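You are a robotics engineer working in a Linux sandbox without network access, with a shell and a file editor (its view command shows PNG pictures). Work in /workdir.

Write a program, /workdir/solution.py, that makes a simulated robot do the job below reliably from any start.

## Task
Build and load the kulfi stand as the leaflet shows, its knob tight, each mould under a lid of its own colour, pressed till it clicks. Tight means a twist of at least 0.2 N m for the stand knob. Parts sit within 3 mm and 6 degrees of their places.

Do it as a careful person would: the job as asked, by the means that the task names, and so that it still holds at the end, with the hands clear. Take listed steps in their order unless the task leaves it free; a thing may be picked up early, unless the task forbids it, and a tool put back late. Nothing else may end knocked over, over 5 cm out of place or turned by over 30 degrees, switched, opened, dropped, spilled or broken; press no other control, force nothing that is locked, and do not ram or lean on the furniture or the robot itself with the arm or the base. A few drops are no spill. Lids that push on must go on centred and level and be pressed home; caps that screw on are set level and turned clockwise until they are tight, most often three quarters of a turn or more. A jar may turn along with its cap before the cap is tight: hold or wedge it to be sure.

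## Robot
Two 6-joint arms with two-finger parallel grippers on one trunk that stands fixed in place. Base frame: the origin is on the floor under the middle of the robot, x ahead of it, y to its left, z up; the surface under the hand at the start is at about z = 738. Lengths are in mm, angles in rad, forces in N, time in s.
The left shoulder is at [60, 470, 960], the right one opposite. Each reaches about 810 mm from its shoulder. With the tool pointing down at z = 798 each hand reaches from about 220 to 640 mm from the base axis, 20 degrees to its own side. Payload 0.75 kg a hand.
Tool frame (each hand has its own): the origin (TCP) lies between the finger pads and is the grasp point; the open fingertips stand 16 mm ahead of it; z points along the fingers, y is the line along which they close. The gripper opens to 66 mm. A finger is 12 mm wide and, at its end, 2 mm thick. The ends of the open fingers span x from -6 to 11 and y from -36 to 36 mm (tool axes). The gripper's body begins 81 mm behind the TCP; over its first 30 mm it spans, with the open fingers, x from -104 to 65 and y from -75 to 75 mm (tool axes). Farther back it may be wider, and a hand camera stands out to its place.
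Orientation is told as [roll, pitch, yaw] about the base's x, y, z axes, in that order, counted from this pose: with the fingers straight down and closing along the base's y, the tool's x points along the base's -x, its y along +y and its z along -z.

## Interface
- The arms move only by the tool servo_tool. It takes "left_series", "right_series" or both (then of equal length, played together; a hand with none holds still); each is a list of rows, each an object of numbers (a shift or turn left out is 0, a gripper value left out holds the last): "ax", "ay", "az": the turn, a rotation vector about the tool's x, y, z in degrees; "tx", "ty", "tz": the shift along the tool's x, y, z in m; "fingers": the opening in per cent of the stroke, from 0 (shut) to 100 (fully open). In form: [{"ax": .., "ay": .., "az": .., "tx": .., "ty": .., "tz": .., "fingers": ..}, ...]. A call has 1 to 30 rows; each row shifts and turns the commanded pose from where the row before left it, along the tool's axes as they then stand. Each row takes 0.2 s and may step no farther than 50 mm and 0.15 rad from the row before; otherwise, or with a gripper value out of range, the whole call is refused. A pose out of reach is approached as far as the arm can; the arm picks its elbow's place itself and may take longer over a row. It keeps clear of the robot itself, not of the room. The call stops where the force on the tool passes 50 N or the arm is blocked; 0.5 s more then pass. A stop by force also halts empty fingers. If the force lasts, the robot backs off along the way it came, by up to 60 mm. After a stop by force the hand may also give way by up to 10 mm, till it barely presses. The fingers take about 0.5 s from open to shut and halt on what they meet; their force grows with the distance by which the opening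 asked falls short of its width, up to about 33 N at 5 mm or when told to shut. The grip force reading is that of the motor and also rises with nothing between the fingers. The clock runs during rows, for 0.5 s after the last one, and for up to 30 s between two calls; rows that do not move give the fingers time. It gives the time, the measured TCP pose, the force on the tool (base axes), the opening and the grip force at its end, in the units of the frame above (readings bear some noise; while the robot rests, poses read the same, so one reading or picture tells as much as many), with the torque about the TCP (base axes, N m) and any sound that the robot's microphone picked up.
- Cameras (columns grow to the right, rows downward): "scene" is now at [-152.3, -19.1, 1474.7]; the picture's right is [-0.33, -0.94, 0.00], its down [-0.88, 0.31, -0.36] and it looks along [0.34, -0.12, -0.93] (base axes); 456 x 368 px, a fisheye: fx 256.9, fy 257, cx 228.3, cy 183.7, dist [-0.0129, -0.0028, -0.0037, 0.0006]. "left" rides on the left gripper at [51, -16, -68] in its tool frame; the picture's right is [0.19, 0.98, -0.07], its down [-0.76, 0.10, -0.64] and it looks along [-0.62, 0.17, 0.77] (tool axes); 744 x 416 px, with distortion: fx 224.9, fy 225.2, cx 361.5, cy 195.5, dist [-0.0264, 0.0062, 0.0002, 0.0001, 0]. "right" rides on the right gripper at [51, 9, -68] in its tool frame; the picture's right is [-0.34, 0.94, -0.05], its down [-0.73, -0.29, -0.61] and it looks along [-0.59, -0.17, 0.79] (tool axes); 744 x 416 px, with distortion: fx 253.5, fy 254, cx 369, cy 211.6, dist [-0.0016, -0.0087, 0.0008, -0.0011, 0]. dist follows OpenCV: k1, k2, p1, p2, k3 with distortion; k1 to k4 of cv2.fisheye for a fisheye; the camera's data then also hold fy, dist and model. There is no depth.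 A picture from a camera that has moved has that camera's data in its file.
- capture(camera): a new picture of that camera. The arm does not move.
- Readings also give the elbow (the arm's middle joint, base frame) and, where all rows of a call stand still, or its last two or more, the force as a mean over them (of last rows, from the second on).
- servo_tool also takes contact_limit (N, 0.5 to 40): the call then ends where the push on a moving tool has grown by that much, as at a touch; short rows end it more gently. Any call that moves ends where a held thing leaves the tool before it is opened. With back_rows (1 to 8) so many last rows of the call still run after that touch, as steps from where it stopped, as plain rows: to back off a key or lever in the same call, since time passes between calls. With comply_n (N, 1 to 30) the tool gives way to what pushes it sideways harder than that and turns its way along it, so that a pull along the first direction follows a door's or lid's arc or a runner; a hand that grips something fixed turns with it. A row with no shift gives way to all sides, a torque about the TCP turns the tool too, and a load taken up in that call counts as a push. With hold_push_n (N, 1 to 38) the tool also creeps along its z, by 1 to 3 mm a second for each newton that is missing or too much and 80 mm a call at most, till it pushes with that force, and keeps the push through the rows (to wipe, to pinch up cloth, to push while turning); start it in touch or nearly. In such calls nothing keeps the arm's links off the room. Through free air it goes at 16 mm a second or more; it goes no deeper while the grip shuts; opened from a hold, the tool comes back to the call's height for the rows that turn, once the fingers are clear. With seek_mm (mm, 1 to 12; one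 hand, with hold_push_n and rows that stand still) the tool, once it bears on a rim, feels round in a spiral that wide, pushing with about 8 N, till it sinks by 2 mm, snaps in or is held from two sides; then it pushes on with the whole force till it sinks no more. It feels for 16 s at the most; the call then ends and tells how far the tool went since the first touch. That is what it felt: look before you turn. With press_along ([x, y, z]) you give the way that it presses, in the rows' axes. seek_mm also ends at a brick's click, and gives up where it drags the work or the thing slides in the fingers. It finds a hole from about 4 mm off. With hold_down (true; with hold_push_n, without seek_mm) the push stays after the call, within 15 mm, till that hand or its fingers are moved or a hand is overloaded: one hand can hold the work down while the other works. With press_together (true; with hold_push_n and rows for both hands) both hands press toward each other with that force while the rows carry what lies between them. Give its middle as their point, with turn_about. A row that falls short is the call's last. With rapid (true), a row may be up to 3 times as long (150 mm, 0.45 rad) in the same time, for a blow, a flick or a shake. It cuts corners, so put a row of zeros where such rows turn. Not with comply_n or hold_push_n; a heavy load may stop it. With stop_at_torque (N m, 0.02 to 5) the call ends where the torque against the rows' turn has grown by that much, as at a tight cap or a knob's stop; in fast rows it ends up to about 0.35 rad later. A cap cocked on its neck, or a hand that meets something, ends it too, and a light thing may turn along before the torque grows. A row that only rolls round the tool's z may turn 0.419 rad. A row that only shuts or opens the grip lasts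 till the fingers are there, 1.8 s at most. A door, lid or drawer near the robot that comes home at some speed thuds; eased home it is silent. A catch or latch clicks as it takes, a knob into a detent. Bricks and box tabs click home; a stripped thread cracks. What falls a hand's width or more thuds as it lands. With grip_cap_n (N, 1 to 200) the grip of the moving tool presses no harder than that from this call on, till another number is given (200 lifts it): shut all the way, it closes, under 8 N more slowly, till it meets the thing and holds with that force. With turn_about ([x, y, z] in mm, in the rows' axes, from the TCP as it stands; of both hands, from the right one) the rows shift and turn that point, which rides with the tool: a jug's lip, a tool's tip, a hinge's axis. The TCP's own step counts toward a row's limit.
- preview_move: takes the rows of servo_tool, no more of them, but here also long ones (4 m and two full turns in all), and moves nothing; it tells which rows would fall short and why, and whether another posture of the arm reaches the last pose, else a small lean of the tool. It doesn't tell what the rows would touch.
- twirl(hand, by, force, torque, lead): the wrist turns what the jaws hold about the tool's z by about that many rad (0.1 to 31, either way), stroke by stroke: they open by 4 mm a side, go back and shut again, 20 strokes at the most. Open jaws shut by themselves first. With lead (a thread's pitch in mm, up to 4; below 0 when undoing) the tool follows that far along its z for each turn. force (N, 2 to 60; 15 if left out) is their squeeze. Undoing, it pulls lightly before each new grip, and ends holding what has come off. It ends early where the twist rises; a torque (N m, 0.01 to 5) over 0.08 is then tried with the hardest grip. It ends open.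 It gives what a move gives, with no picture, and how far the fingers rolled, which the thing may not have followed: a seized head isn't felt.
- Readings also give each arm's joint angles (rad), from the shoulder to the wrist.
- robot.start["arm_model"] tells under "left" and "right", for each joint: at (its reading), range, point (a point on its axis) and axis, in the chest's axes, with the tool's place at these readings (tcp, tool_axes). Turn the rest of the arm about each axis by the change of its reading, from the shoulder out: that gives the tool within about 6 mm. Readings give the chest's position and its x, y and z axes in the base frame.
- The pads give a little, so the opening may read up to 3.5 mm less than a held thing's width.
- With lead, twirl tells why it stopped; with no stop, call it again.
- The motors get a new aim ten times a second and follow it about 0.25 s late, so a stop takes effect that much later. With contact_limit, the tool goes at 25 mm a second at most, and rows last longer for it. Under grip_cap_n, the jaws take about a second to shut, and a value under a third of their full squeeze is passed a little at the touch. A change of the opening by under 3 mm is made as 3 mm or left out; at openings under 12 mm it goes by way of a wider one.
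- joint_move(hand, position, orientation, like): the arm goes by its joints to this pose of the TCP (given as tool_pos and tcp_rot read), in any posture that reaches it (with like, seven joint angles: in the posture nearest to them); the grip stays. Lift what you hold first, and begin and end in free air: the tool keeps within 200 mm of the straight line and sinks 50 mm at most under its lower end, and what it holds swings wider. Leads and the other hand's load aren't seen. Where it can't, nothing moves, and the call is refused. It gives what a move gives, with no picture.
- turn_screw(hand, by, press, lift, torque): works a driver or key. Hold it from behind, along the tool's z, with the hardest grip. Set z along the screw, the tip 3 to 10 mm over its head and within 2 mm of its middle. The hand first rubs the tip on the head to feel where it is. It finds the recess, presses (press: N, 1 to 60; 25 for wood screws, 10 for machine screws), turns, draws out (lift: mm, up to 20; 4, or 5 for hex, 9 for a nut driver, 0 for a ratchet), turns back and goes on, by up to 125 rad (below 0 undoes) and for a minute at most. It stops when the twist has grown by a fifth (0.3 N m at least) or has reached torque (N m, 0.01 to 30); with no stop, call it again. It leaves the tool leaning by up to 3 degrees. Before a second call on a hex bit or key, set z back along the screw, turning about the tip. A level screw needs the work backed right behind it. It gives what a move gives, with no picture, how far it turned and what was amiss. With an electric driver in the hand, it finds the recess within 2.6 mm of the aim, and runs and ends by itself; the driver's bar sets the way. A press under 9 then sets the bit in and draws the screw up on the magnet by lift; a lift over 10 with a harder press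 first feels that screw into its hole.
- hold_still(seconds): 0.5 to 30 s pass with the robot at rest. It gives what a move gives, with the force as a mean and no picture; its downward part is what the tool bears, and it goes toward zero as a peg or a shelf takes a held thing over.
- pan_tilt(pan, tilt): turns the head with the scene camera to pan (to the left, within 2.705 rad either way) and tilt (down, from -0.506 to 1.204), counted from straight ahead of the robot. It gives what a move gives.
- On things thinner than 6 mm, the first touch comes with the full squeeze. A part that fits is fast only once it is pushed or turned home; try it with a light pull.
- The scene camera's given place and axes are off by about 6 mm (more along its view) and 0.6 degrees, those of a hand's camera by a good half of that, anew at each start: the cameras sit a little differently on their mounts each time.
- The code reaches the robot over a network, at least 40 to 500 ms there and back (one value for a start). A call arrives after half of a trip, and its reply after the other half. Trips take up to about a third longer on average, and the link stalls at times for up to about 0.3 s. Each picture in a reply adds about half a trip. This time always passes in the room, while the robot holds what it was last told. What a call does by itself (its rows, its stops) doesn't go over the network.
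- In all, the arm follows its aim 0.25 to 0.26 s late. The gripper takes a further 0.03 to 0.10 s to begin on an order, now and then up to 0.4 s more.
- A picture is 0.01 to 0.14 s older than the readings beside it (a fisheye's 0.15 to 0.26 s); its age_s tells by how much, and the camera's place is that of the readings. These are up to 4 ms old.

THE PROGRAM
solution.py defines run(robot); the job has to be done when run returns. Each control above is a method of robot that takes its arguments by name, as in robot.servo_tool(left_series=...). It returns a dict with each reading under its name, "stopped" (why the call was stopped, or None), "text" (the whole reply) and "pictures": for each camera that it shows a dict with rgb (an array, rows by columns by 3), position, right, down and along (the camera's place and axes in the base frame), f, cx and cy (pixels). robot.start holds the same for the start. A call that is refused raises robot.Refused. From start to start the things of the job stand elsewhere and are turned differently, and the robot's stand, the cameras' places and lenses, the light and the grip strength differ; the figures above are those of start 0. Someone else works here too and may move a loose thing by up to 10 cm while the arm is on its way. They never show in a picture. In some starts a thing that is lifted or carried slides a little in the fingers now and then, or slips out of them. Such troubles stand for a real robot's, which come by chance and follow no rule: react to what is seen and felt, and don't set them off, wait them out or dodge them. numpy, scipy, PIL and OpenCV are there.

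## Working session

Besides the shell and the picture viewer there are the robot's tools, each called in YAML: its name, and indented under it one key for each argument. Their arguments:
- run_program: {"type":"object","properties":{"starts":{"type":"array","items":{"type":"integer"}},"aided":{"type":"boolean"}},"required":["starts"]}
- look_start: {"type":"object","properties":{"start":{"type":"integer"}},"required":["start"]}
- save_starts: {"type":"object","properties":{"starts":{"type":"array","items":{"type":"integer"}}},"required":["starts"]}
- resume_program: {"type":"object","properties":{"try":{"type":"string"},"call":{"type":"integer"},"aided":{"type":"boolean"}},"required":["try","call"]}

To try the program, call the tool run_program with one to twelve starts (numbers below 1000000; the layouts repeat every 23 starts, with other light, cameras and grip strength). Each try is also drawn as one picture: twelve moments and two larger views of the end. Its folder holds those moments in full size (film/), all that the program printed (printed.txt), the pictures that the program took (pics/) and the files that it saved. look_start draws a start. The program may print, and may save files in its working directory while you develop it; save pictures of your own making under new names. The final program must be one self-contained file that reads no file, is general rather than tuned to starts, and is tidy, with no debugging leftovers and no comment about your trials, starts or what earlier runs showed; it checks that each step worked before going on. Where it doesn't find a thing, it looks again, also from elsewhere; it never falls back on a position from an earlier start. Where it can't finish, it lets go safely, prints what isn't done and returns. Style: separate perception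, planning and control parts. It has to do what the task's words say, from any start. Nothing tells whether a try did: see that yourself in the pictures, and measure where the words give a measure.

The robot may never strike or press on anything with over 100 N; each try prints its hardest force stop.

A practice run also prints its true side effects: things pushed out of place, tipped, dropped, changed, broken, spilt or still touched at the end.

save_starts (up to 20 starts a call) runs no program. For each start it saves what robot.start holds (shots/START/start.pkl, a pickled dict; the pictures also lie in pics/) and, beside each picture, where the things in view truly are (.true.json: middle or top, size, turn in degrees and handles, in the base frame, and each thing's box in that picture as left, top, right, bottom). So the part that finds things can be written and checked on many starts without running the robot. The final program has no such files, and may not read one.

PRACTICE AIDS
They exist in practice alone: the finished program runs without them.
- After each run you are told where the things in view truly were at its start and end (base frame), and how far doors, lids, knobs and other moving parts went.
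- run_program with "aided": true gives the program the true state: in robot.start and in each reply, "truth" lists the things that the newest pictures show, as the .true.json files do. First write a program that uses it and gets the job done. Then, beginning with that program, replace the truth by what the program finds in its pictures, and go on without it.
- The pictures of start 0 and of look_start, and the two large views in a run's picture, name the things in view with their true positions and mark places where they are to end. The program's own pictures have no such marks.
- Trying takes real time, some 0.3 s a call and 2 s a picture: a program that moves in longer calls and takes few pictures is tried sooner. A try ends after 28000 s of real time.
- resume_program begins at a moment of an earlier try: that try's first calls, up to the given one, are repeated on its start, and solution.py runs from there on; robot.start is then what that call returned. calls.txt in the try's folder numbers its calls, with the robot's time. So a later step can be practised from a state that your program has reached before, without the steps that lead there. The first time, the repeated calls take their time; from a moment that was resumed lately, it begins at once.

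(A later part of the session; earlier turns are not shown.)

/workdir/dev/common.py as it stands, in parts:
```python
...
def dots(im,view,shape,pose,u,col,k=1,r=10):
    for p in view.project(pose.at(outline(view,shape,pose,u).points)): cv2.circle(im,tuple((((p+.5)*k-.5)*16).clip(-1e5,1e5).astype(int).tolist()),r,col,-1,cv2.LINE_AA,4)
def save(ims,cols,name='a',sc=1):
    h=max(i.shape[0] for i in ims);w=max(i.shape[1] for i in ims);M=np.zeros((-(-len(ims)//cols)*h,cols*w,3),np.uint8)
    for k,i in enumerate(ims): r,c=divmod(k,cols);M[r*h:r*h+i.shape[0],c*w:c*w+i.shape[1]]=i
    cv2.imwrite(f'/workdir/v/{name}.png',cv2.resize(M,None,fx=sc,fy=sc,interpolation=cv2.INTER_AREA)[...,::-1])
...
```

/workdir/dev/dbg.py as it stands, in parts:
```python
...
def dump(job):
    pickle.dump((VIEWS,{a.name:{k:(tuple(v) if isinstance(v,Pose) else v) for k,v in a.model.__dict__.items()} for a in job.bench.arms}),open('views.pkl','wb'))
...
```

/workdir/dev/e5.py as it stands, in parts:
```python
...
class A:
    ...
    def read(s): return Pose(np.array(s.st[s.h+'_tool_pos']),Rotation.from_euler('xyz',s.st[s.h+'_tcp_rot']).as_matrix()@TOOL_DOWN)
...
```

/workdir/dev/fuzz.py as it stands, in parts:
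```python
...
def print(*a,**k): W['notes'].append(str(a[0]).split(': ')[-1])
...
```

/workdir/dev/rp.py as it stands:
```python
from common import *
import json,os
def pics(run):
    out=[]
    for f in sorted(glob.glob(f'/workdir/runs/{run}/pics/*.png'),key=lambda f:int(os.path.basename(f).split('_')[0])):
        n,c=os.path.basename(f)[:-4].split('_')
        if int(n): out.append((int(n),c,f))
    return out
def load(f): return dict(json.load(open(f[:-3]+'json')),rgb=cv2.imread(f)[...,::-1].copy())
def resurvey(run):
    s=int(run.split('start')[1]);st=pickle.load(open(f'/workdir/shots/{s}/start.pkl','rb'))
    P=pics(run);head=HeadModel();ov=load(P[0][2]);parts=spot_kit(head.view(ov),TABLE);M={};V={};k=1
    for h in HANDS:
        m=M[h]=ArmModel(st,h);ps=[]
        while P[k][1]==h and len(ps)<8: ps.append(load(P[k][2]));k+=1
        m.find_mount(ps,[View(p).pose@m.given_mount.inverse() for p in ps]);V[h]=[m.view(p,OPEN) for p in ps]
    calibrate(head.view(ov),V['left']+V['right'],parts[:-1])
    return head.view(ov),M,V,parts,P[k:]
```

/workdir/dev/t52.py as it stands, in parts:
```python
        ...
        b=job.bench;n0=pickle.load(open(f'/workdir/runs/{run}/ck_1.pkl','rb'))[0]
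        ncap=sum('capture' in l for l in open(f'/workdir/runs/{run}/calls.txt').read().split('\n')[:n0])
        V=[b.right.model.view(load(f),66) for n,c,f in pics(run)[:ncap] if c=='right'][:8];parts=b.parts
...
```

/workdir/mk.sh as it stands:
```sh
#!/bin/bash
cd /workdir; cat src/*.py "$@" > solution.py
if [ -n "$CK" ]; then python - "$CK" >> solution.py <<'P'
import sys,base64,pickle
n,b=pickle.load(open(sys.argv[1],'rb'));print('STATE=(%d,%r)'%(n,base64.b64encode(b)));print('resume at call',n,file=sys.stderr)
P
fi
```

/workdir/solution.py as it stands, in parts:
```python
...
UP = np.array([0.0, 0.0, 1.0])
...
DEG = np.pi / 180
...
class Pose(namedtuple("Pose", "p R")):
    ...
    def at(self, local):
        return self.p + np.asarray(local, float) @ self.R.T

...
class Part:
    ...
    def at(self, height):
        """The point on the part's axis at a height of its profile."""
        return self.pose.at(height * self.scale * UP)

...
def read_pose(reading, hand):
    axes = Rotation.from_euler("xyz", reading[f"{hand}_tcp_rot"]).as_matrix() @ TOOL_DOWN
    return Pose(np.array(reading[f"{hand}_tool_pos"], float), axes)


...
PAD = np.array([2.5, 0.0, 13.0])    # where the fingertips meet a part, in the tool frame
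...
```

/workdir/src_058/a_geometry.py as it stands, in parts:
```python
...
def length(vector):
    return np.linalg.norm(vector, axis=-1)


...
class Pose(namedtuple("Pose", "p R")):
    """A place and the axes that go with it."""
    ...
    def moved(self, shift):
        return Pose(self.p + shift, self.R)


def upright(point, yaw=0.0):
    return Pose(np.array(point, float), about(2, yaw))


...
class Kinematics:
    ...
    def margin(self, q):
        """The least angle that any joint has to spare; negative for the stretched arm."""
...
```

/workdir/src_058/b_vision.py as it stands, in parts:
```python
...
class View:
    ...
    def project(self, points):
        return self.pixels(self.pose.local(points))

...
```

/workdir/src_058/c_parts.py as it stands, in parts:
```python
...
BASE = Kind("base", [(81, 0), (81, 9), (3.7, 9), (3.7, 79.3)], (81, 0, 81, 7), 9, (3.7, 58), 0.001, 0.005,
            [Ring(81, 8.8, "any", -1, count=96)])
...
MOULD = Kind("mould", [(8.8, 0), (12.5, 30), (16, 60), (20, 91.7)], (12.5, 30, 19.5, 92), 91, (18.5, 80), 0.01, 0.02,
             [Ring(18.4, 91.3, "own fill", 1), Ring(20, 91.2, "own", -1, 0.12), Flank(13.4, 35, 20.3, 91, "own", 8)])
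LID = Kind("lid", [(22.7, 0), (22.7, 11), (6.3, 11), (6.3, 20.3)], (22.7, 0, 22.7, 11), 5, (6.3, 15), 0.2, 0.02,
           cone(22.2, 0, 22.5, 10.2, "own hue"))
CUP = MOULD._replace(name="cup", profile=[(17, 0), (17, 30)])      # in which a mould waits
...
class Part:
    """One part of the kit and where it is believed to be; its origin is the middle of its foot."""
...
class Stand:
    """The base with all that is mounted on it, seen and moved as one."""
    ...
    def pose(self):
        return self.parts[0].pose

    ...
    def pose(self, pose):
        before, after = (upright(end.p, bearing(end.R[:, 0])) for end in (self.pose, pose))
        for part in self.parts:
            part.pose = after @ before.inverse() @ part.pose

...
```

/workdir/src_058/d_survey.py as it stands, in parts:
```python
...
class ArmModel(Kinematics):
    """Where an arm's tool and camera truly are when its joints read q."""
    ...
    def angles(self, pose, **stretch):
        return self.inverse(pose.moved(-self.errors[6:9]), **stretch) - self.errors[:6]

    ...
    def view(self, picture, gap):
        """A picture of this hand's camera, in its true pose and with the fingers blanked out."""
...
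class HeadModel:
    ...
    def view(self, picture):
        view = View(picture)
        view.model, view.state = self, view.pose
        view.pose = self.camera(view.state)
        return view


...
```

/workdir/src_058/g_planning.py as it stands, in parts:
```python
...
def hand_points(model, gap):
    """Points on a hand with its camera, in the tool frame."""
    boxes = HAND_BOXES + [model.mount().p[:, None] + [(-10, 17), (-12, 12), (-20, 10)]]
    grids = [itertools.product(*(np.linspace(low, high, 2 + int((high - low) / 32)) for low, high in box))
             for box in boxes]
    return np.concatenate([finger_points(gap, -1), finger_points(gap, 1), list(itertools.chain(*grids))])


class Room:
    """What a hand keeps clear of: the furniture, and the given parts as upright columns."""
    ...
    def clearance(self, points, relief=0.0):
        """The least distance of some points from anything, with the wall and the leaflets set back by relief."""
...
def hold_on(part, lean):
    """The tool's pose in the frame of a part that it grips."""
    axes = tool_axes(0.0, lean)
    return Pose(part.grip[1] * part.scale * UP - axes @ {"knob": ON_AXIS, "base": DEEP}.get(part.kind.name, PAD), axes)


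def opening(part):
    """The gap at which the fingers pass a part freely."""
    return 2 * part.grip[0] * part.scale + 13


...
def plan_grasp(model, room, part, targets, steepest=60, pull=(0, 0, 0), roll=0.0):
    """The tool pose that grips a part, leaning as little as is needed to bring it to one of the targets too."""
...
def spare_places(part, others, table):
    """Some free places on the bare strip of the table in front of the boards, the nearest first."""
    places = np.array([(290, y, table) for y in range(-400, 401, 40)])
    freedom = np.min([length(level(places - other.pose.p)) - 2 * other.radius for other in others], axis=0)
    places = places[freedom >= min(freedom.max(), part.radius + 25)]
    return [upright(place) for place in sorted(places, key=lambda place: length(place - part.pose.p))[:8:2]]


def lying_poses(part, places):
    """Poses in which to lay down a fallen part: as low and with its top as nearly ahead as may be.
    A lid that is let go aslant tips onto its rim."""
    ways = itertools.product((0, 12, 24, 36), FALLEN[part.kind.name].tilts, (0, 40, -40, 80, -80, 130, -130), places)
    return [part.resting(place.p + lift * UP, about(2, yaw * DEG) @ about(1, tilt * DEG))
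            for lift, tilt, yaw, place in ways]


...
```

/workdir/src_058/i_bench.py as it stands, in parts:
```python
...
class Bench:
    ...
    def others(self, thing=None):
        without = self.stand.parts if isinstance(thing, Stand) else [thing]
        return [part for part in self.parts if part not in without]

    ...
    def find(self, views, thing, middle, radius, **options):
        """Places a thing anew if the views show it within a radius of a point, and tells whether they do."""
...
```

View /workdir/v/a.png

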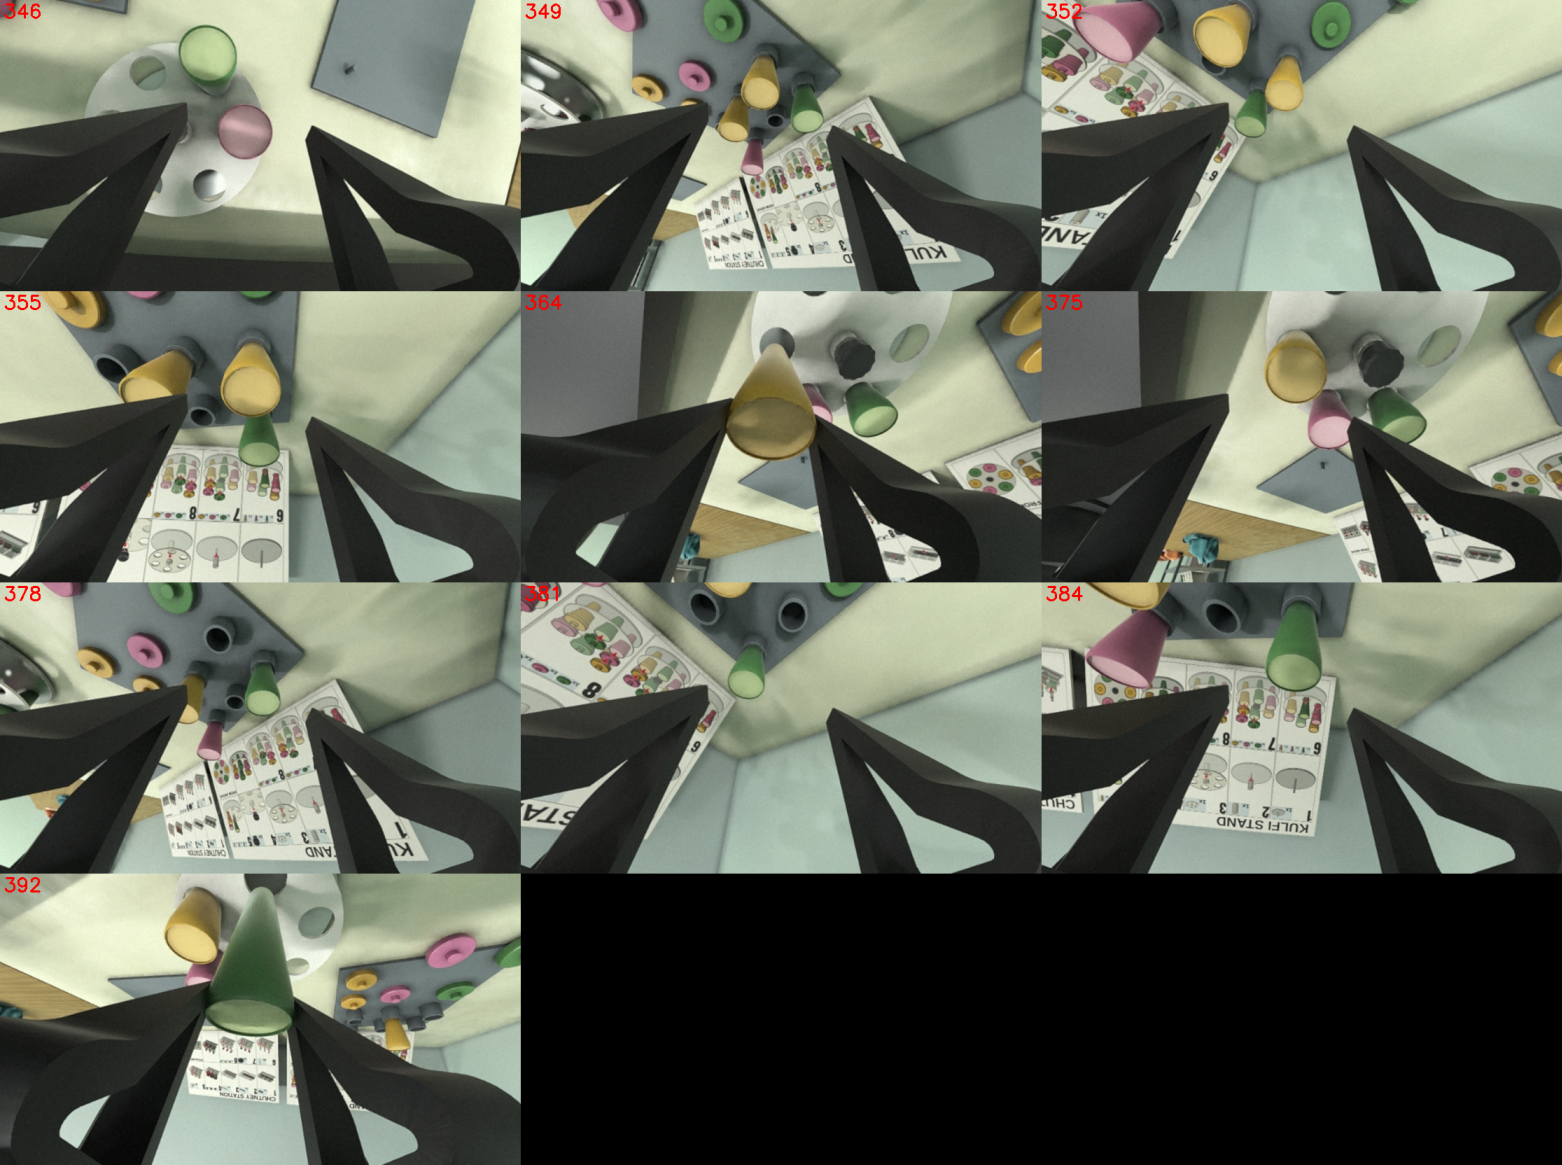

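```bash
cd /workdir && awk 'NR>=400 && NR<=445 {printf "%s:%s%s ", $1,$2,($4=="servo_tool"?"":"("substr($4,1,3)")")}' runs/059_start218/calls.txt; cd dev; cat > seq.py <<'P'
from rp import *
run,a,b=sys.argv[1],int(sys.argv[2]),int(sys.argv[3])
P=pics(run);caps=[int(l.split()[0]) for l in open(f'/workdir/runs/{run}/calls.txt') if 'capture' in l]
sel=[(c,p[2]) for c,p in zip(caps,P) if a<=c<=b];print([(c,os.path.basename(f)) for c,f in sel])
ims=[]
for c,f in sel[:12]:
    im=cv2.imread(f)[...,::-1].copy();cv2.putText(im,str(c),(5,25),0,.9,(255,0,0),2);ims.append(im)
save(ims,3,'a',float(sys.argv[4]))
P
python seq.py 059_start218 405 450 .7; grep -h "left the tool\|left the fingers" /workdir/runs/0{36,40,41,50,51,52,53}*/out.txt | grep '!!!!' | cut -c1-110
```

```text
400:870.3 401:873.1 402:875.5 403:875.6(cap) 404:881.9 405:882.8(joi) 406:882.9(cap) 407:888.7 408:889.6(joi) 409:889.7(cap) 410:893.7 411:894.6(joi) 412:894.8(cap) 413:898.2 414:901.1 415:903.9 416:906.8 417:909.7 418:912.4 419:913.8 420:916.6 421:917.9 422:919.4 423:922.3 424:924.6 425:930.3 426:931.1(joi) 427:931.3(cap) 428:937.1 429:938.0(joi) 430:938.1(cap) 431:947.0 432:948.0(joi) 433:948.1(cap) 434:953.9 435:954.8(joi) 436:954.9(cap) 437:967.1 438:968.0(joi) 439:968.2(cap) 440:974.0 441:974.8(joi) 442:975.0(cap) 443:984.2 444:985.1(joi) 445:985.2(cap) [(406, '457_left.png'), (409, '460_left.png'), (412, '463_left.png'), (427, '479_left.png'), (430, '482_left.png'), (433, '485_left.png'), (436, '489_left.png'), (439, '492_left.png'), (442, '495_left.png'), (445, '498_left.png'), (448, '501_left.png')]
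!!!! #339 Fitting the green mould: stopped in row 10 (left hand): the held thing left the tool; the commanded 
!!!! #412 Fitting the green mould: stopped in row 7 (left hand): the held thing left the tool; the commanded p
!!!! #319 Fitting the pink mould: stopped in row 6 (left hand): the held thing left the tool; the commanded po
!!!! #305 Fitting the green mould: stopped in row 8 (left hand): the held thing left the tool; the commanded p
```

View /workdir/v/a.png

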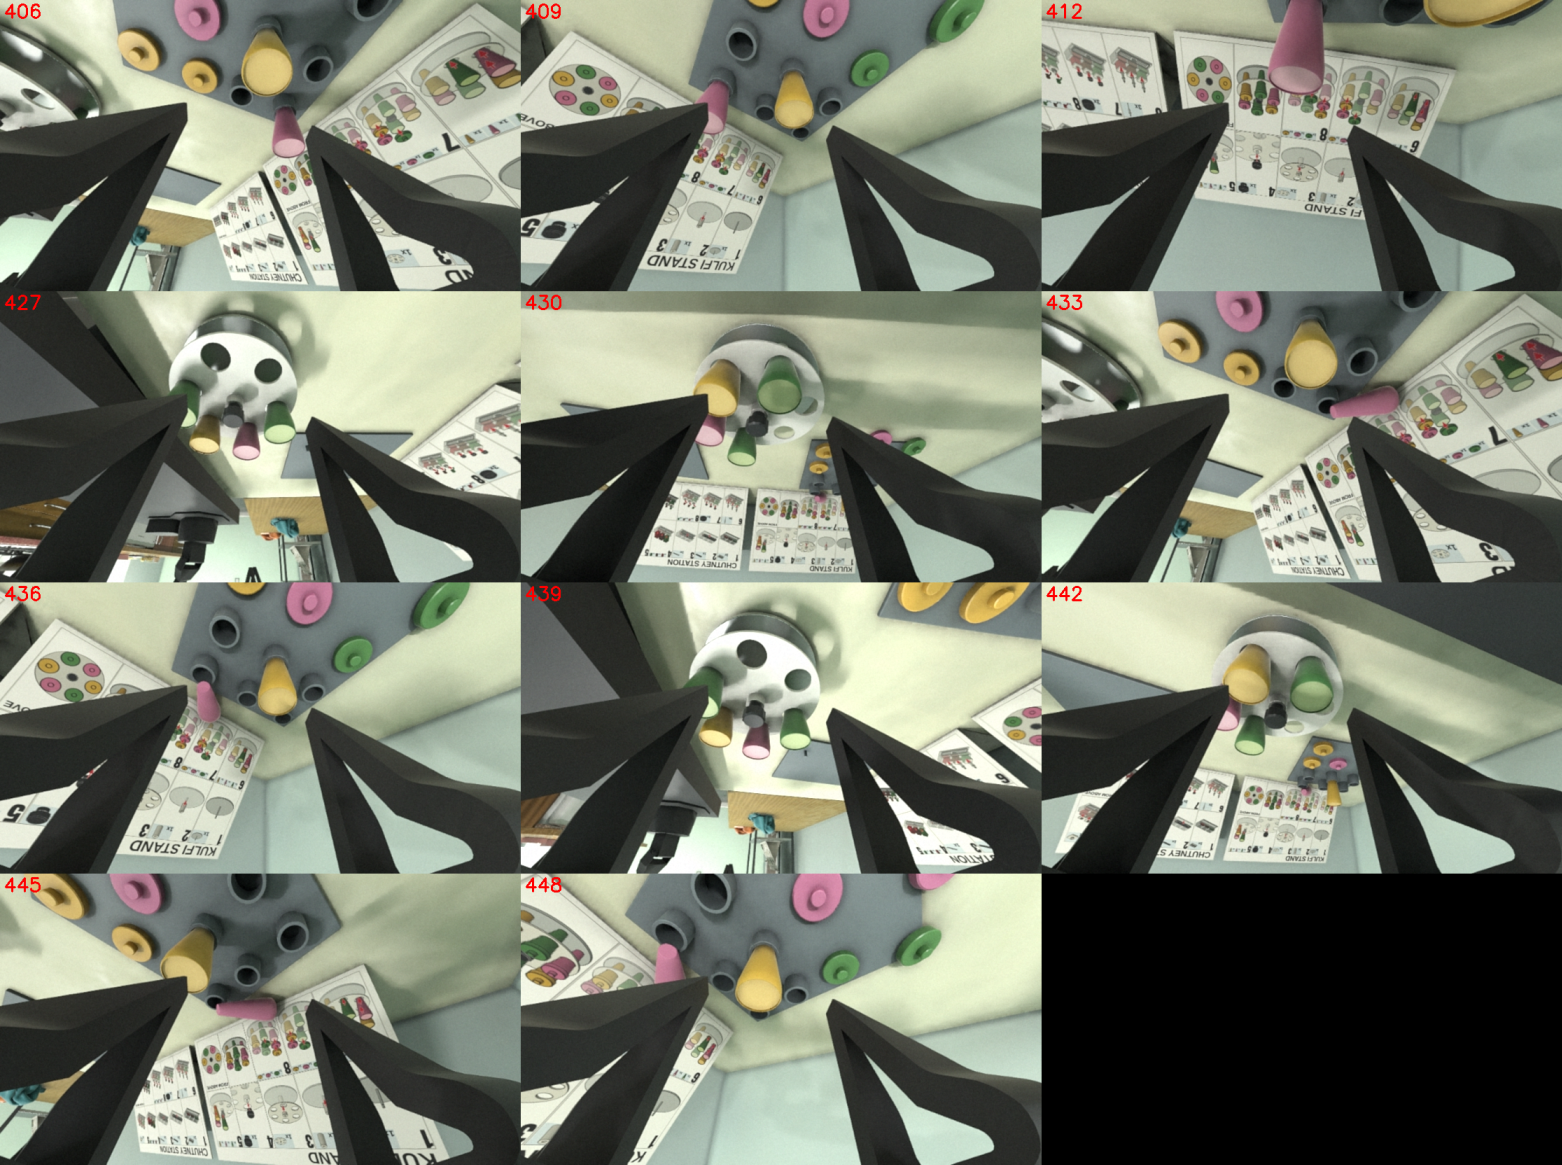

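```bash
cd /workdir && cp solution.py final_058.py && for f in runs/0{36,40,41,50,51,52,53}*/out.txt; do grep -B3 '!!!!.*left the tool' $f | grep -v "^   #" | cut -c1-150 | sed "s|^|$(echo $f | cut -c6-17) |" | grep -v "fit \|settle"; done; ./mk.sh; cat >> solution.py <<'P'

def run(robot):
    np.set_printoptions(suppress=True,precision=1)
    def show(r):
        t=robot.capture(camera='left')['truth'];P=read_pose(r,'left')
        print(P.at(PAD),'lean %.0f'%(np.arccos(-P.R[2,2])/DEG),r['left_finger_gap'],r['left_finger_force'],[(x['centre'],x['tilt']) for x in t if x['name'].startswith('rose') and x['centre'][0]>500],(r.get('stopped') or '')[:60])
        return P
    P=show(robot.start)
    for k in range(7):
        d=P.R.T@UP*0.004
        show(robot.servo_tool(left_series=[dict(tx=d[0],ty=d[1],tz=d[2])]*4))
P
```

```text
041_start168   take l 6 calls #338 [592.3 226.2 747.9] gap 43.4 M 0.04 Fz 5 lean 15 T None
041_start168 !!!! #339 Fitting the green mould: stopped in row 10 (left hand): the held thing left the tool; the commanded pose is now the measured one.
051_start206   take l 4 calls #411 [580.5 415.2 745.8] gap 39.2 M 0.00 Fz 7 lean 10 T None
051_start206 !!!! #412 Fitting the green mould: stopped in row 7 (left hand): the held thing left the tool; the commanded pose is now the measured one.
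052_start185   take l 4 calls #318 [644.6 359.9 755.3] gap 37.8 M 0.05 Fz 5 lean 15 T None
052_start185 !!!! #319 Fitting the pink mould: stopped in row 6 (left hand): the held thing left the tool; the commanded pose is now the measured one.
053_start187   take l 4 calls #304 [610.5 355.5 747.5] gap 41.4 M 0.06 Fz 5 lean 15 T None
053_start187 !!!! #305 Fitting the green mould: stopped in row 8 (left hand): the held thing left the tool; the commanded pose is now the measured one.
```

resume_program:
  try: "059_start218"
  call: 419
  aided: true

```text
start 218: the program ran to its end; ended at 927 s after 15 calls; force stops 0; side effects: none; picture: runs/060_start218/film.png
truly, at the start (base frame, mm): kulfi stand base middle [423.0, 17.0, 772.0], turned -24.0 degrees; spacer tube middle [445.0, -284.0, 761.0], turned 36.0 degrees; mould holder disc middle [577.0, -292.0, 747.0], turned -136.0 degrees; mango kulfi mould middle [619.0, 242.0, 787.0], turned 120.0 degrees; rose kulfi mould middle [691.0, 168.0, 787.0], turned 151.0 degrees; pistachio kulfi mould middle [687.0, 319.0, 787.0], turned 36.0 degrees; mango kulfi mould middle [617.0, 317.0, 787.0], turned -82.0 degrees; rose kulfi mould middle [689.0, 244.0, 787.0], turned -117.0 degrees; pistachio kulfi mould middle [620.0, 166.0, 787.0], turned -17.0 degrees; stand knob middle [394.0, -302.0, 751.0], turned 0.0 degrees; yellow mould lid middle [560.0, 154.0, 749.0], turned 75.0 degrees; pink mould lid middle [543.0, 226.0, 749.0], turned -152.0 degrees; green mould lid middle [456.0, 348.0, 747.0], turned -126.0 degrees; yellow mould lid middle [483.0, 155.0, 749.0], turned -96.0 degrees; pink mould lid middle [438.0, 259.0, 746.0], turned -45.0 degrees; green mould lid middle [550.0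, 324.0, 749.0], turned 94.0 degrees
truly, at the end (base frame, mm): kulfi stand base middle [318.0, 16.0, 772.0], turned -9.0 degrees; mould holder disc middle [318.0, 16.0, 794.0], turned -84.0 degrees; mango kulfi mould middle [609.0, 248.0, 787.0], turned 119.0 degrees; rose kulfi mould middle [682.0, 173.0, 787.0], turned 146.0 degrees; pistachio kulfi mould middle [261.0, 42.0, 789.0], turned 19.0 degrees; mango kulfi mould middle [267.0, -20.0, 789.0], turned -135.0 degrees; rose kulfi mould middle [324.0, -48.0, 789.0], turned -113.0 degrees; pistachio kulfi mould middle [376.0, -10.0, 789.0], turned -39.0 degrees; stand knob middle [318.0, 16.0, 817.0], turned -49.0 degrees; yellow mould lid middle [550.0, 161.0, 749.0], turned 75.0 degrees; pink mould lid middle [534.0, 233.0, 749.0], turned -153.0 degrees; green mould lid middle [447.0, 355.0, 747.0], turned -126.0 degrees; yellow mould lid middle [473.0, 161.0, 749.0], turned -97.0 degrees; pink mould lid middle [428.0, 266.0, 746.0], turned -45.0 degrees; green mould lid middle [541.0, 331.0, 749.0], turned 94.0 degrees; kulfi stand leaflet middle [867.0, 161.0, 855.0], turned -98.0 degrees
[693.2 175.3 820.5] lean 43 40.8 32.9 [([690.0, 169.0, 787.0], 1)] 
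[691.2 175.9 820.4] lean 42 40.8 33.0 [([688.0, 170.0, 787.0], 1)] 
[687.4 178.3 820.4] lean 41 40.8 33.0 [([684.0, 173.0, 787.0], 2)] 
[684.8 179.7 827.2] lean 40 40.8 33.4 [([681.0, 175.0, 794.0], 3)] 
[685.9 179.3 843.6] lean 40 40.8 33.0 [([682.0, 174.0, 811.0], 3)] 
[686.  179.2 858.6] lean 40 40.8 32.8 [([682.0, 175.0, 826.0], 3)] 
[687.  178.5 873.6] lean 40 40.8 33.1 [([683.0, 174.0, 841.0], 3)] 
[688.  177.9 893.1] lean 40 0.0 17.1 [([682.0, 173.0, 787.0], 0)] stopped in row 4 (left hand): the held thing left the tool;
```

```bash
cd /workdir && ./mk.sh; cat dev/fuzz.py; python - <<'P'
import json,glob
for s in range(23):
    L={}
    for f in glob.glob(f'/workdir/shots/{s}/pics/*.true.json'):
        for t in json.load(open(f))['things']:
            if 'leaflet' in t['name']: L[t['name'][:5]]=(t['centre'],t['size'],t['yaw'],t['tilt'])
    if L: print(s,L)
P
```

```text
"""Kinematic fuzz of locate/fetch/aim with an oracle for perception."""
exec(open("/workdir/dev/common.py").read())
import os,traceback
from multiprocessing import Pool
W={};SKEWS=SKEWS[1:4]
def send(s,aims,gap=None,**o):
    for q in aims:
        if (q<s.model.limits[:,0]-.005).any() or (q>s.model.limits[:,1]+.005).any():
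            s.goal=s.aim+s.lag(s.aim);raise Trouble('joint limit '+' '.join(f.name for f in traceback.extract_stack()[-5:-1])+str(q)+' %s'%np.flatnonzero((q<s.model.limits[:,0]-.005)|(q>s.model.limits[:,1]+.005)))
        s.aim=q
    if len(aims)>150: W['notes'].append('long move %d'%len(aims))
    if gap is not None: s.g=gap or 2*W['part'].grip[0]*W['part'].scale
Arm.send=send;Arm.anchor=lambda s:None;Arm.angles=lambda s:s.goal;Arm.gap=lambda s:getattr(s,'g',OPEN)
Arm.look=lambda s:s.model.view(s.model.first_picture,s.gap())
_l=Arm.look
def look(s):
    v=_l(s);v.pose=s.pose()@s.model.mount();W['looks']+=1;return v
Arm.look=look
def find(s,views,thing,middle,radius,**o):
    if thing is not W['part']: return True
    t=Part(thing.kind,thing.colour,thing.scale,W['true']);seen=[]
    for v in views:
        e=outline(v,t.edges,t.pose,t.scale,s.others(thing));seen+=list(e.exposed&v.visible(v.project(t.pose.at(e.points))))
    ok=np.mean(seen)>.3 and length(level(t.pose.p-middle))<radius+1
    if ok: thing.pose=t.pose if not W['up'] or thing.pose.R[2,2]<0 else upright(t.at(10.2))
    return ok
Bench.find=find
find_hold=lambda v,p,h:h
is_upturned=lambda v,l:W['up']
_release=release
def release(arm):
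    p=arm.load;W['true']=p.pose;W['up']=False
    if p.kind is LID and p.has_fallen: W['true']=upright(level(p.pose.p)+W['table']*UP)
    _release(arm)
enter=lambda arm,mouth,c:(hover(arm,mouth,1),mouth)[1]
def lower(arm,rest): arm.move(rest@arm.hold,5);arm.load.pose=rest
start_thread=screw=lambda arm:None
press=lambda a,s:None
Job.check=lambda *a:None
Job.bring_stand=lambda s:None
_print=print
def print(*a,**k): W['notes'].append(str(a[0]).split(': ')[-1])
RUNS=[r for r in sorted(os.listdir('/workdir/runs')) if r[:3] in('045','050','051','052') and os.path.exists(f'/workdir/runs/{r}/ck_15.pkl')]
def setup(seed):
    rng=np.random.default_rng(seed);run=RUNS[seed%len(RUNS)];k=int(rng.integers(1,16));job,_=ck(run,k);b=job.bench;M=b.stand.parts;b.skew=0
    if k==1: b.stand.pose=ck(run,2)[0].bench.stand.pose
    j=k-1
    seat=Seat(b.part((TUBE,DISC,KNOB)[j]),M[0]) if j<3 else Seat(job.handiest(MOULD,b.order[j-3]),b.part(DISC),job.holes[j-3]) if j<9 else Seat(job.handiest(LID,M[j-5].colour),M[j-5])
    p=seat.part;home=p.pose.p;mode='moved' if rng.random()<.5 and p.kind is not MOULD else 'fell';up=False
    for _ in range(3000):
        if mode=='moved': pl=home+heading(rng.uniform(0,7))*rng.uniform(40,100)
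        else: pl=home+(b.stand.pose.p-home)*max(0,rng.uniform(-.3,.8))+rng.normal(0,45,3)
        pl=level(pl)+(b.table+(7.5 if length(level(pl-home))<60 else 0))*UP;yaw=about(2,rng.uniform(0,7));p.pose=Pose(pl,yaw);up=False
        if mode=='fell':
            if p.kind is LID:
                c=rng.random()
                if c<.3: p.pose=p.resting(pl,yaw@about(1,np.pi));up=True
            elif p.kind is not DISC and (p.kind is MOULD or rng.random()<.7): p.pose=p.resting(pl,yaw@about(1,FALLEN[p.kind.name].tilts[0]*DEG))
        pts=p.pose.at(p.surface())
        if Room(b.table-5,b.others(p)+b.cups).clearance(pts)>(4 if mode=='moved' else 0) and all(length(level(q.pose.p-p.pose.p))>p.radius for q in b.others(p)): break
    W.update(part=p,true=p.pose,up=up,notes=[],looks=0,table=b.table);p.pose=upright(home if mode=='moved' else level(pl+rng.normal(0,30,3))+b.table*UP)
    return job,seat,(seed,run,k,p.kind.name,mode+'-up'*up,W['true'].p.round(),W['true'].R[:,2].round(1))
def one(seed):
    job,seat,info=setup(seed);t=time.time()
    try: job.persist(seat);ok='ok'
    except Trouble: ok='FAIL'
    except Exception: ok='CRASH '+traceback.format_exc()[-300:]
    return ok,info,dict(Counter(W['notes'])),W['looks'],round(time.time()-t)
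if __name__=='__main__':
    seeds=range(int(sys.argv[1]),int(sys.argv[2])) if len(sys.argv)==3 else list(map(int,sys.argv[1].split(',')))
    with Pool(2) as pool: X=pool.map(one,seeds,1)
    _print(sorted(Counter((x[1][3],x[1][4],x[0] if x[0]!='ok' or not x[2] else 'late') for x in X).items()))
    for x in X:
        if x[2] or x[0]!='ok' or x[3]>14: _print(x[0],*x[1],*x[2:])
```

```bash
cd /workdir/dev && cat > t55.py <<'P'
from rp import *
import common
run='059_start218'
ov,M,V,parts,rest=resurvey(run)
base=[p for p in parts if p.kind is BASE][0]
b=Bench.__new__(Bench);b.parts=parts;b.stand=Stand(base);b.table=base.pose.p[2];base.pose=upright([318,16,b.table])
b.cups=[Part(CUP,None,p.scale,p.pose) for p in parts if p.kind is MOULD]
m=min((p for p in parts if p.kind is MOULD),key=lambda p:length(p.pose.p[:2]-[691,168]));y=min((p for p in parts if p.kind is MOULD),key=lambda p:length(p.pose.p[:2]-[619,242]))
b.parts=[p for p in parts if p.kind in(LID,BASE) or p in(m,y)]
print(m.pose.p,b.table,m.scale)
W={n:M[c].view(load(f),66) for n,c,f in rest if n in(485,489,498,501)};ims=[]
for pair in [(485,489),(498,501)]:
    vs=[W[n] for n in pair];ok=b.find(vs,m,m.pose.p,120);print(pair,ok,m.pose.p,m.pose.R[:,2],m.at(46))
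    for v in vs:
        im=v.rgb.astype(np.uint8).copy();dots(im,v,m.edges,m.pose,m.scale,(0,255,255),r=12)
        for x in (715,740,765):
            for q in v.project(np.array([[x,yy,b.table] for yy in range(-200,400,10)])): cv2.circle(im,tuple(q.astype(int).tolist()),1,(255,0,0),-1)
        ims.append(im)
save(ims,2)
pickle.dump(([(p.kind.name,p.colour,p.scale,tuple(p.pose)) for p in [m]+b.others(m)+b.cups],b.table,M['left'].errors,M['left'].mount_shift),open('c218.pkl','wb'))
P
ls ../shots/218 2>/dev/null
```

```text
(no output)
```

save_starts:
  starts: [218]

```text
shots/218: start.pkl, pics/000_scene.true.json, pics/000_right.true.json, pics/000_left.true.json
```

```bash
cd /workdir/dev && python t55.py
```

```text
[692.58 168.83 738.23] 731.6190827826288 1.0671994193290724Traceback (most recent call last):
  File "/workdir/dev/t55.py", line 13, in <module>
    vs=[W[n] for n in pair];ok=b.find(vs,m,m.pose.p,120);print(pair,ok,m.pose.p,m.pose.R[:,2],m.at(46))
                               ~~~~~~^^^^^^^^^^^^^^^^^^^
  File "<string>", line 1687, in find
  File "<string>", line 1578, in part
StopIteration
```

View /workdir/v/a.png

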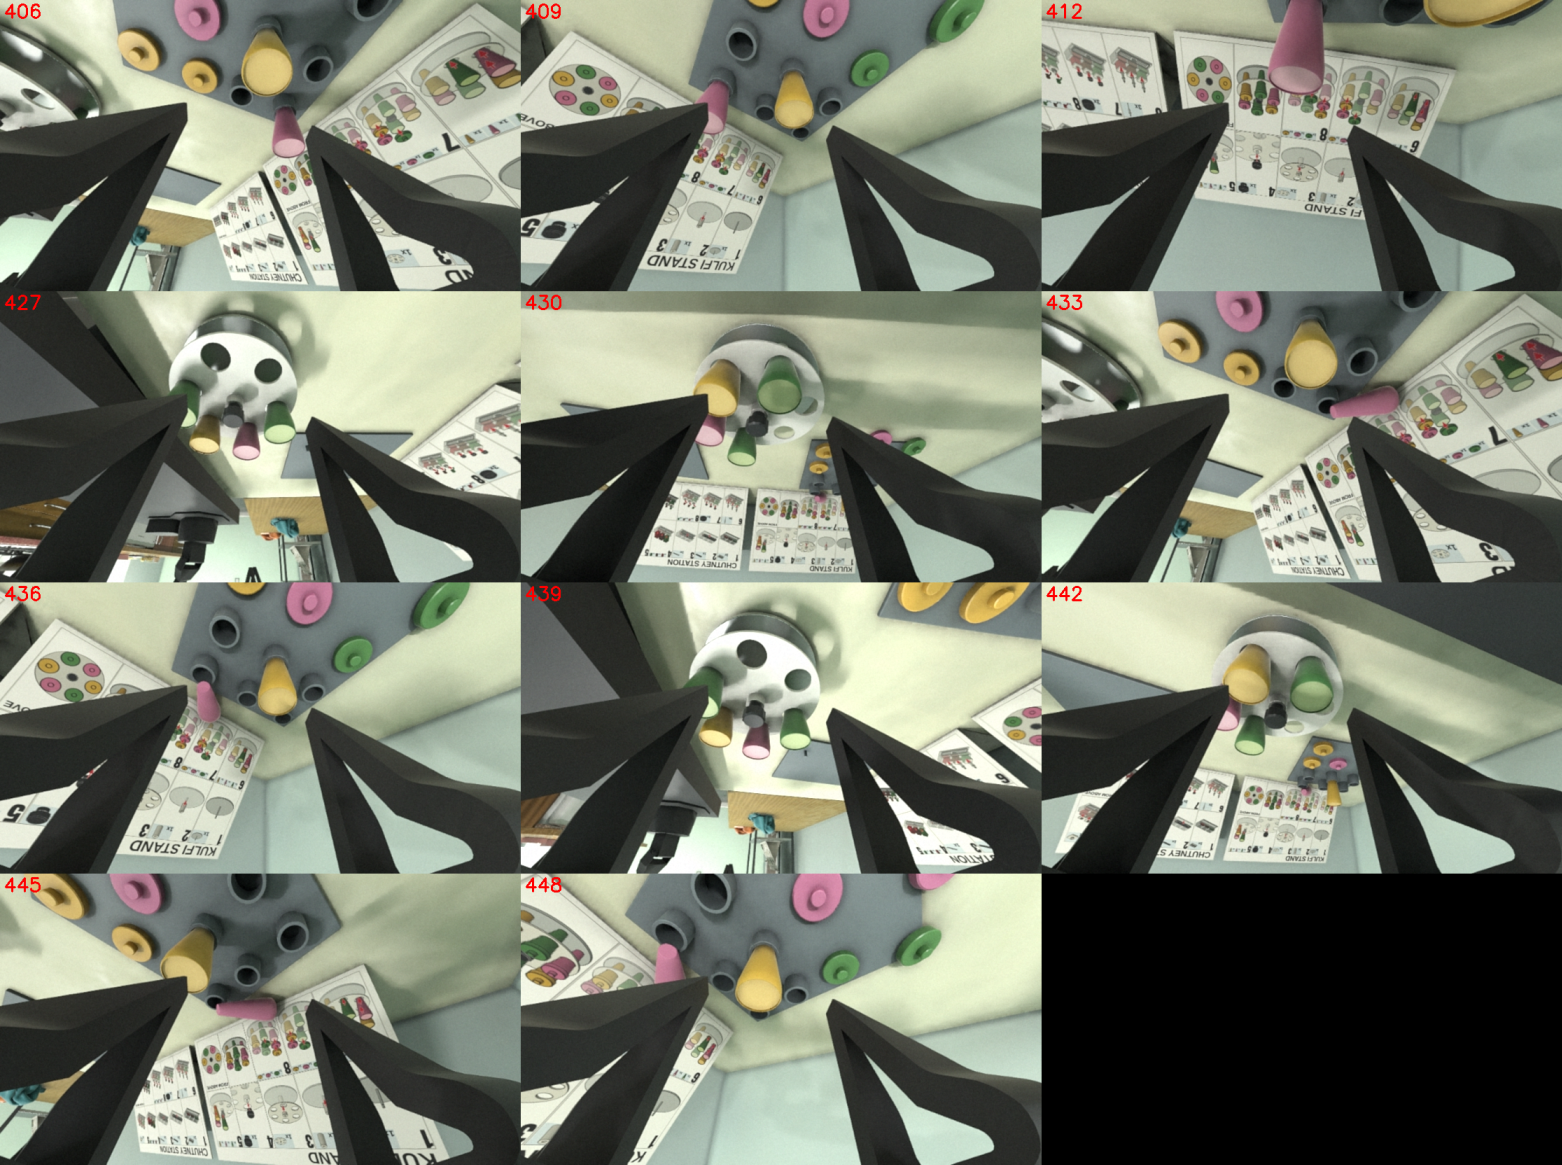

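```bash
cd /workdir/dev && sed -i 's/p.kind in(LID,BASE)/p.kind in(LID,BASE,DISC)/; s/save(ims,2)/save(ims,2,"a",.8)/' t55.py && python t55.py
```

```text
[692.58 168.83 738.23] 731.6190827826288 1.0671994193290724
(485, 489) True [693.82 176.33 784.61] [ 0.86  0.36 -0.37] [735.89 193.94 766.42]
(498, 501) True [694.63 176.43 783.73] [ 0.86  0.36 -0.36] [736.9  194.13 766.11]
```

View /workdir/v/a.png

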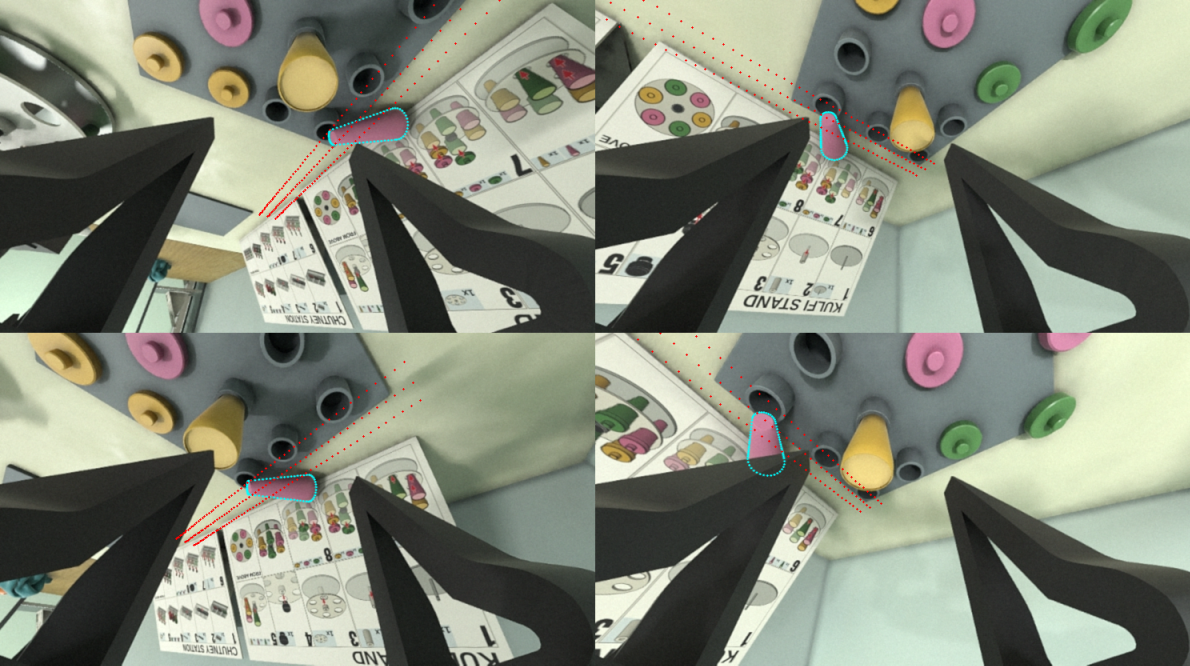

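```bash
cd /workdir/dev && cat > t56.py <<'P'
from common import *
import common
P,table,err,ms=pickle.load(open('c218.pkl','rb'));P=[Part(globals()[a.upper()],b,c,Pose(*d)) for a,b,c,d in P];m=P[0]
st=pickle.load(open('/workdir/shots/218/start.pkl','rb'));L=ArmModel(st,'left');L.errors=err;L.mount_shift=ms
room=Room(table,P[1:]);T=lying_poses(m,spare_places(m,[p for p in P[1:] if p.kind is not CUP],table))
for lx in (715,740):
  common.LEAFLETS=(lx,.4)
  for m.grip in [(15.4,55),(13,35),(11.3,20),(10.3,12)]:
    for steep in (150,175):
        t=time.time();G=plan_grasp(L,room,m,T,steep)
        print(lx,m.grip,steep,G and (G.at(PAD).round(),G.R[:,2],G.R[:,1],'rel %.0f'%(np.arccos(-G.R[:,2]@m.pose.R[:,2])/DEG),L.margin(L.angles(G)).round(2),room.clearance(G.at(hand_points(L,opening(m)))).round(1)),'%.0fs'%(time.time()-t))
P
python t56.py
```

```text
715 (15.4, 55) 150 None 1s
715 (15.4, 55) 175 None 1s
715 (13, 35) 150 None 1s
715 (13, 35) 175 None 1s
715 (11.3, 20) 150 None 1s
715 (11.3, 20) 175 None 1s
715 (10.3, 12) 150 None 1s
715 (10.3, 12) 175 None 1s
740 (15.4, 55) 150 None 1s
740 (15.4, 55) 175 None 1s
740 (13, 35) 150 None 1s
740 (13, 35) 175 None 1s
740 (11.3, 20) 150 None 1s
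740 (11.3, 20) 175 None 1s
740 (10.3, 12) 150 None 1s
740 (10.3, 12) 175 None 1s
```

```bash
cd /workdir/dev && cat > t57.py <<'P'
exec(open('t56.py').read().split('for lx')[0])
common.LEAFLETS=(740,.4)
for m.grip in [(13,35),(11.3,20),(10.3,12)]:
    X=[]
    for lean in range(-175,176,5):
        for yaw in np.arange(0,360,7.5)*DEG:
            G=m.pose@upright(np.zeros(3),yaw)@hold_on(m,lean*DEG);q=L.angles(G);mg=L.margin(q)
            if mg>-.1: X.append((round(mg,2),round(L.margin(L.angles(G.moved(138*UP))),2),lean,round(yaw/DEG),round(room.clearance(G.at(hand_points(L,opening(m)))),1),tuple(G.R[:,2].round(2).tolist()),tuple(G.R[:,1].round(2).tolist()),tuple(q.round(2).tolist())))
    print(m.grip,len(X))
    for x in sorted(X,key=lambda x:-min(x[0]*30,x[4]))[:5]: print('  ',*x)
P
python t57.py
```

```text
(13, 35) 141
   -0.1 0.06 110 292 -6.9 (0.48, -0.71, -0.52) (-0.47, 0.3, -0.83) (-0.22, 1.28, 0.66, -1.16, 0.72, -0.3)
   -0.06 0.21 -165 112 -7.9 (0.88, 0.12, -0.46) (0.47, -0.3, 0.83) (-0.57, 1.24, 0.79, 1.37, 0.65, 0.22)
   -0.01 0.24 -160 105 -8.4 (0.9, 0.03, -0.44) (0.44, -0.18, 0.88) (-0.54, 1.19, 0.91, 1.56, 0.53, -0.09)
   0.03 0.1 -155 98 -8.8 (0.91, -0.07, -0.41) (0.41, -0.06, 0.91) (-0.51, 1.16, 1.01, 1.88, 0.45, -0.51)
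   -0.06 -0.04 115 300 -8.9 (0.48, -0.61, -0.63) (-0.49, 0.41, -0.77) (-0.25, 1.25, 0.64, -0.87, 0.69, -0.53)
(11.3, 20) 197
   -0.01 0.21 165 308 -3.3 (0.85, 0.15, -0.51) (-0.5, 0.52, -0.69) (-0.58, 1.19, 0.83, 1.25, 0.69, -2.58)
   -0.08 0.1 170 315 -4.1 (0.85, 0.23, -0.48) (-0.51, 0.61, -0.6) (-0.61, 1.26, 0.7, 1.23, 0.82, -2.41)
   -0.04 0.13 -165 135 -4.2 (0.83, 0.17, -0.53) (0.51, -0.61, 0.6) (-0.59, 1.22, 0.76, 1.17, 0.74, 0.78)
   -0.02 0.2 -165 128 -4.3 (0.85, 0.15, -0.51) (0.5, -0.52, 0.69) (-0.59, 1.2, 0.81, 1.25, 0.7, 0.57)
   0.04 0.29 -160 120 -4.9 (0.85, 0.05, -0.52) (0.49, -0.41, 0.77) (-0.56, 1.14, 0.93, 1.32, 0.57, 0.36)
(10.3, 12) 229
   -0.03 0.11 -165 142 -0.7 (0.81, 0.19, -0.55) (0.5, -0.7, 0.51) (-0.61, 1.21, 0.75, 1.12, 0.78, 0.94)
   -0.01 0.18 -165 135 -1.8 (0.83, 0.17, -0.53) (0.51, -0.61, 0.6) (-0.6, 1.19, 0.81, 1.19, 0.74, 0.74)
   0.01 0.19 165 315 -1.8 (0.83, 0.17, -0.53) (-0.51, 0.61, -0.6) (-0.6, 1.18, 0.83, 1.19, 0.73, -2.4)
   -0.07 -0.13 -160 158 -0.8 (0.74, 0.2, -0.64) (0.47, -0.84, 0.29) (-0.59, 1.25, 0.6, 0.87, 0.87, 1.44)
   -0.05 0.15 170 315 -2.1 (0.85, 0.23, -0.48) (-0.51, 0.61, -0.6) (-0.62, 1.23, 0.75, 1.26, 0.82, -2.45)
```

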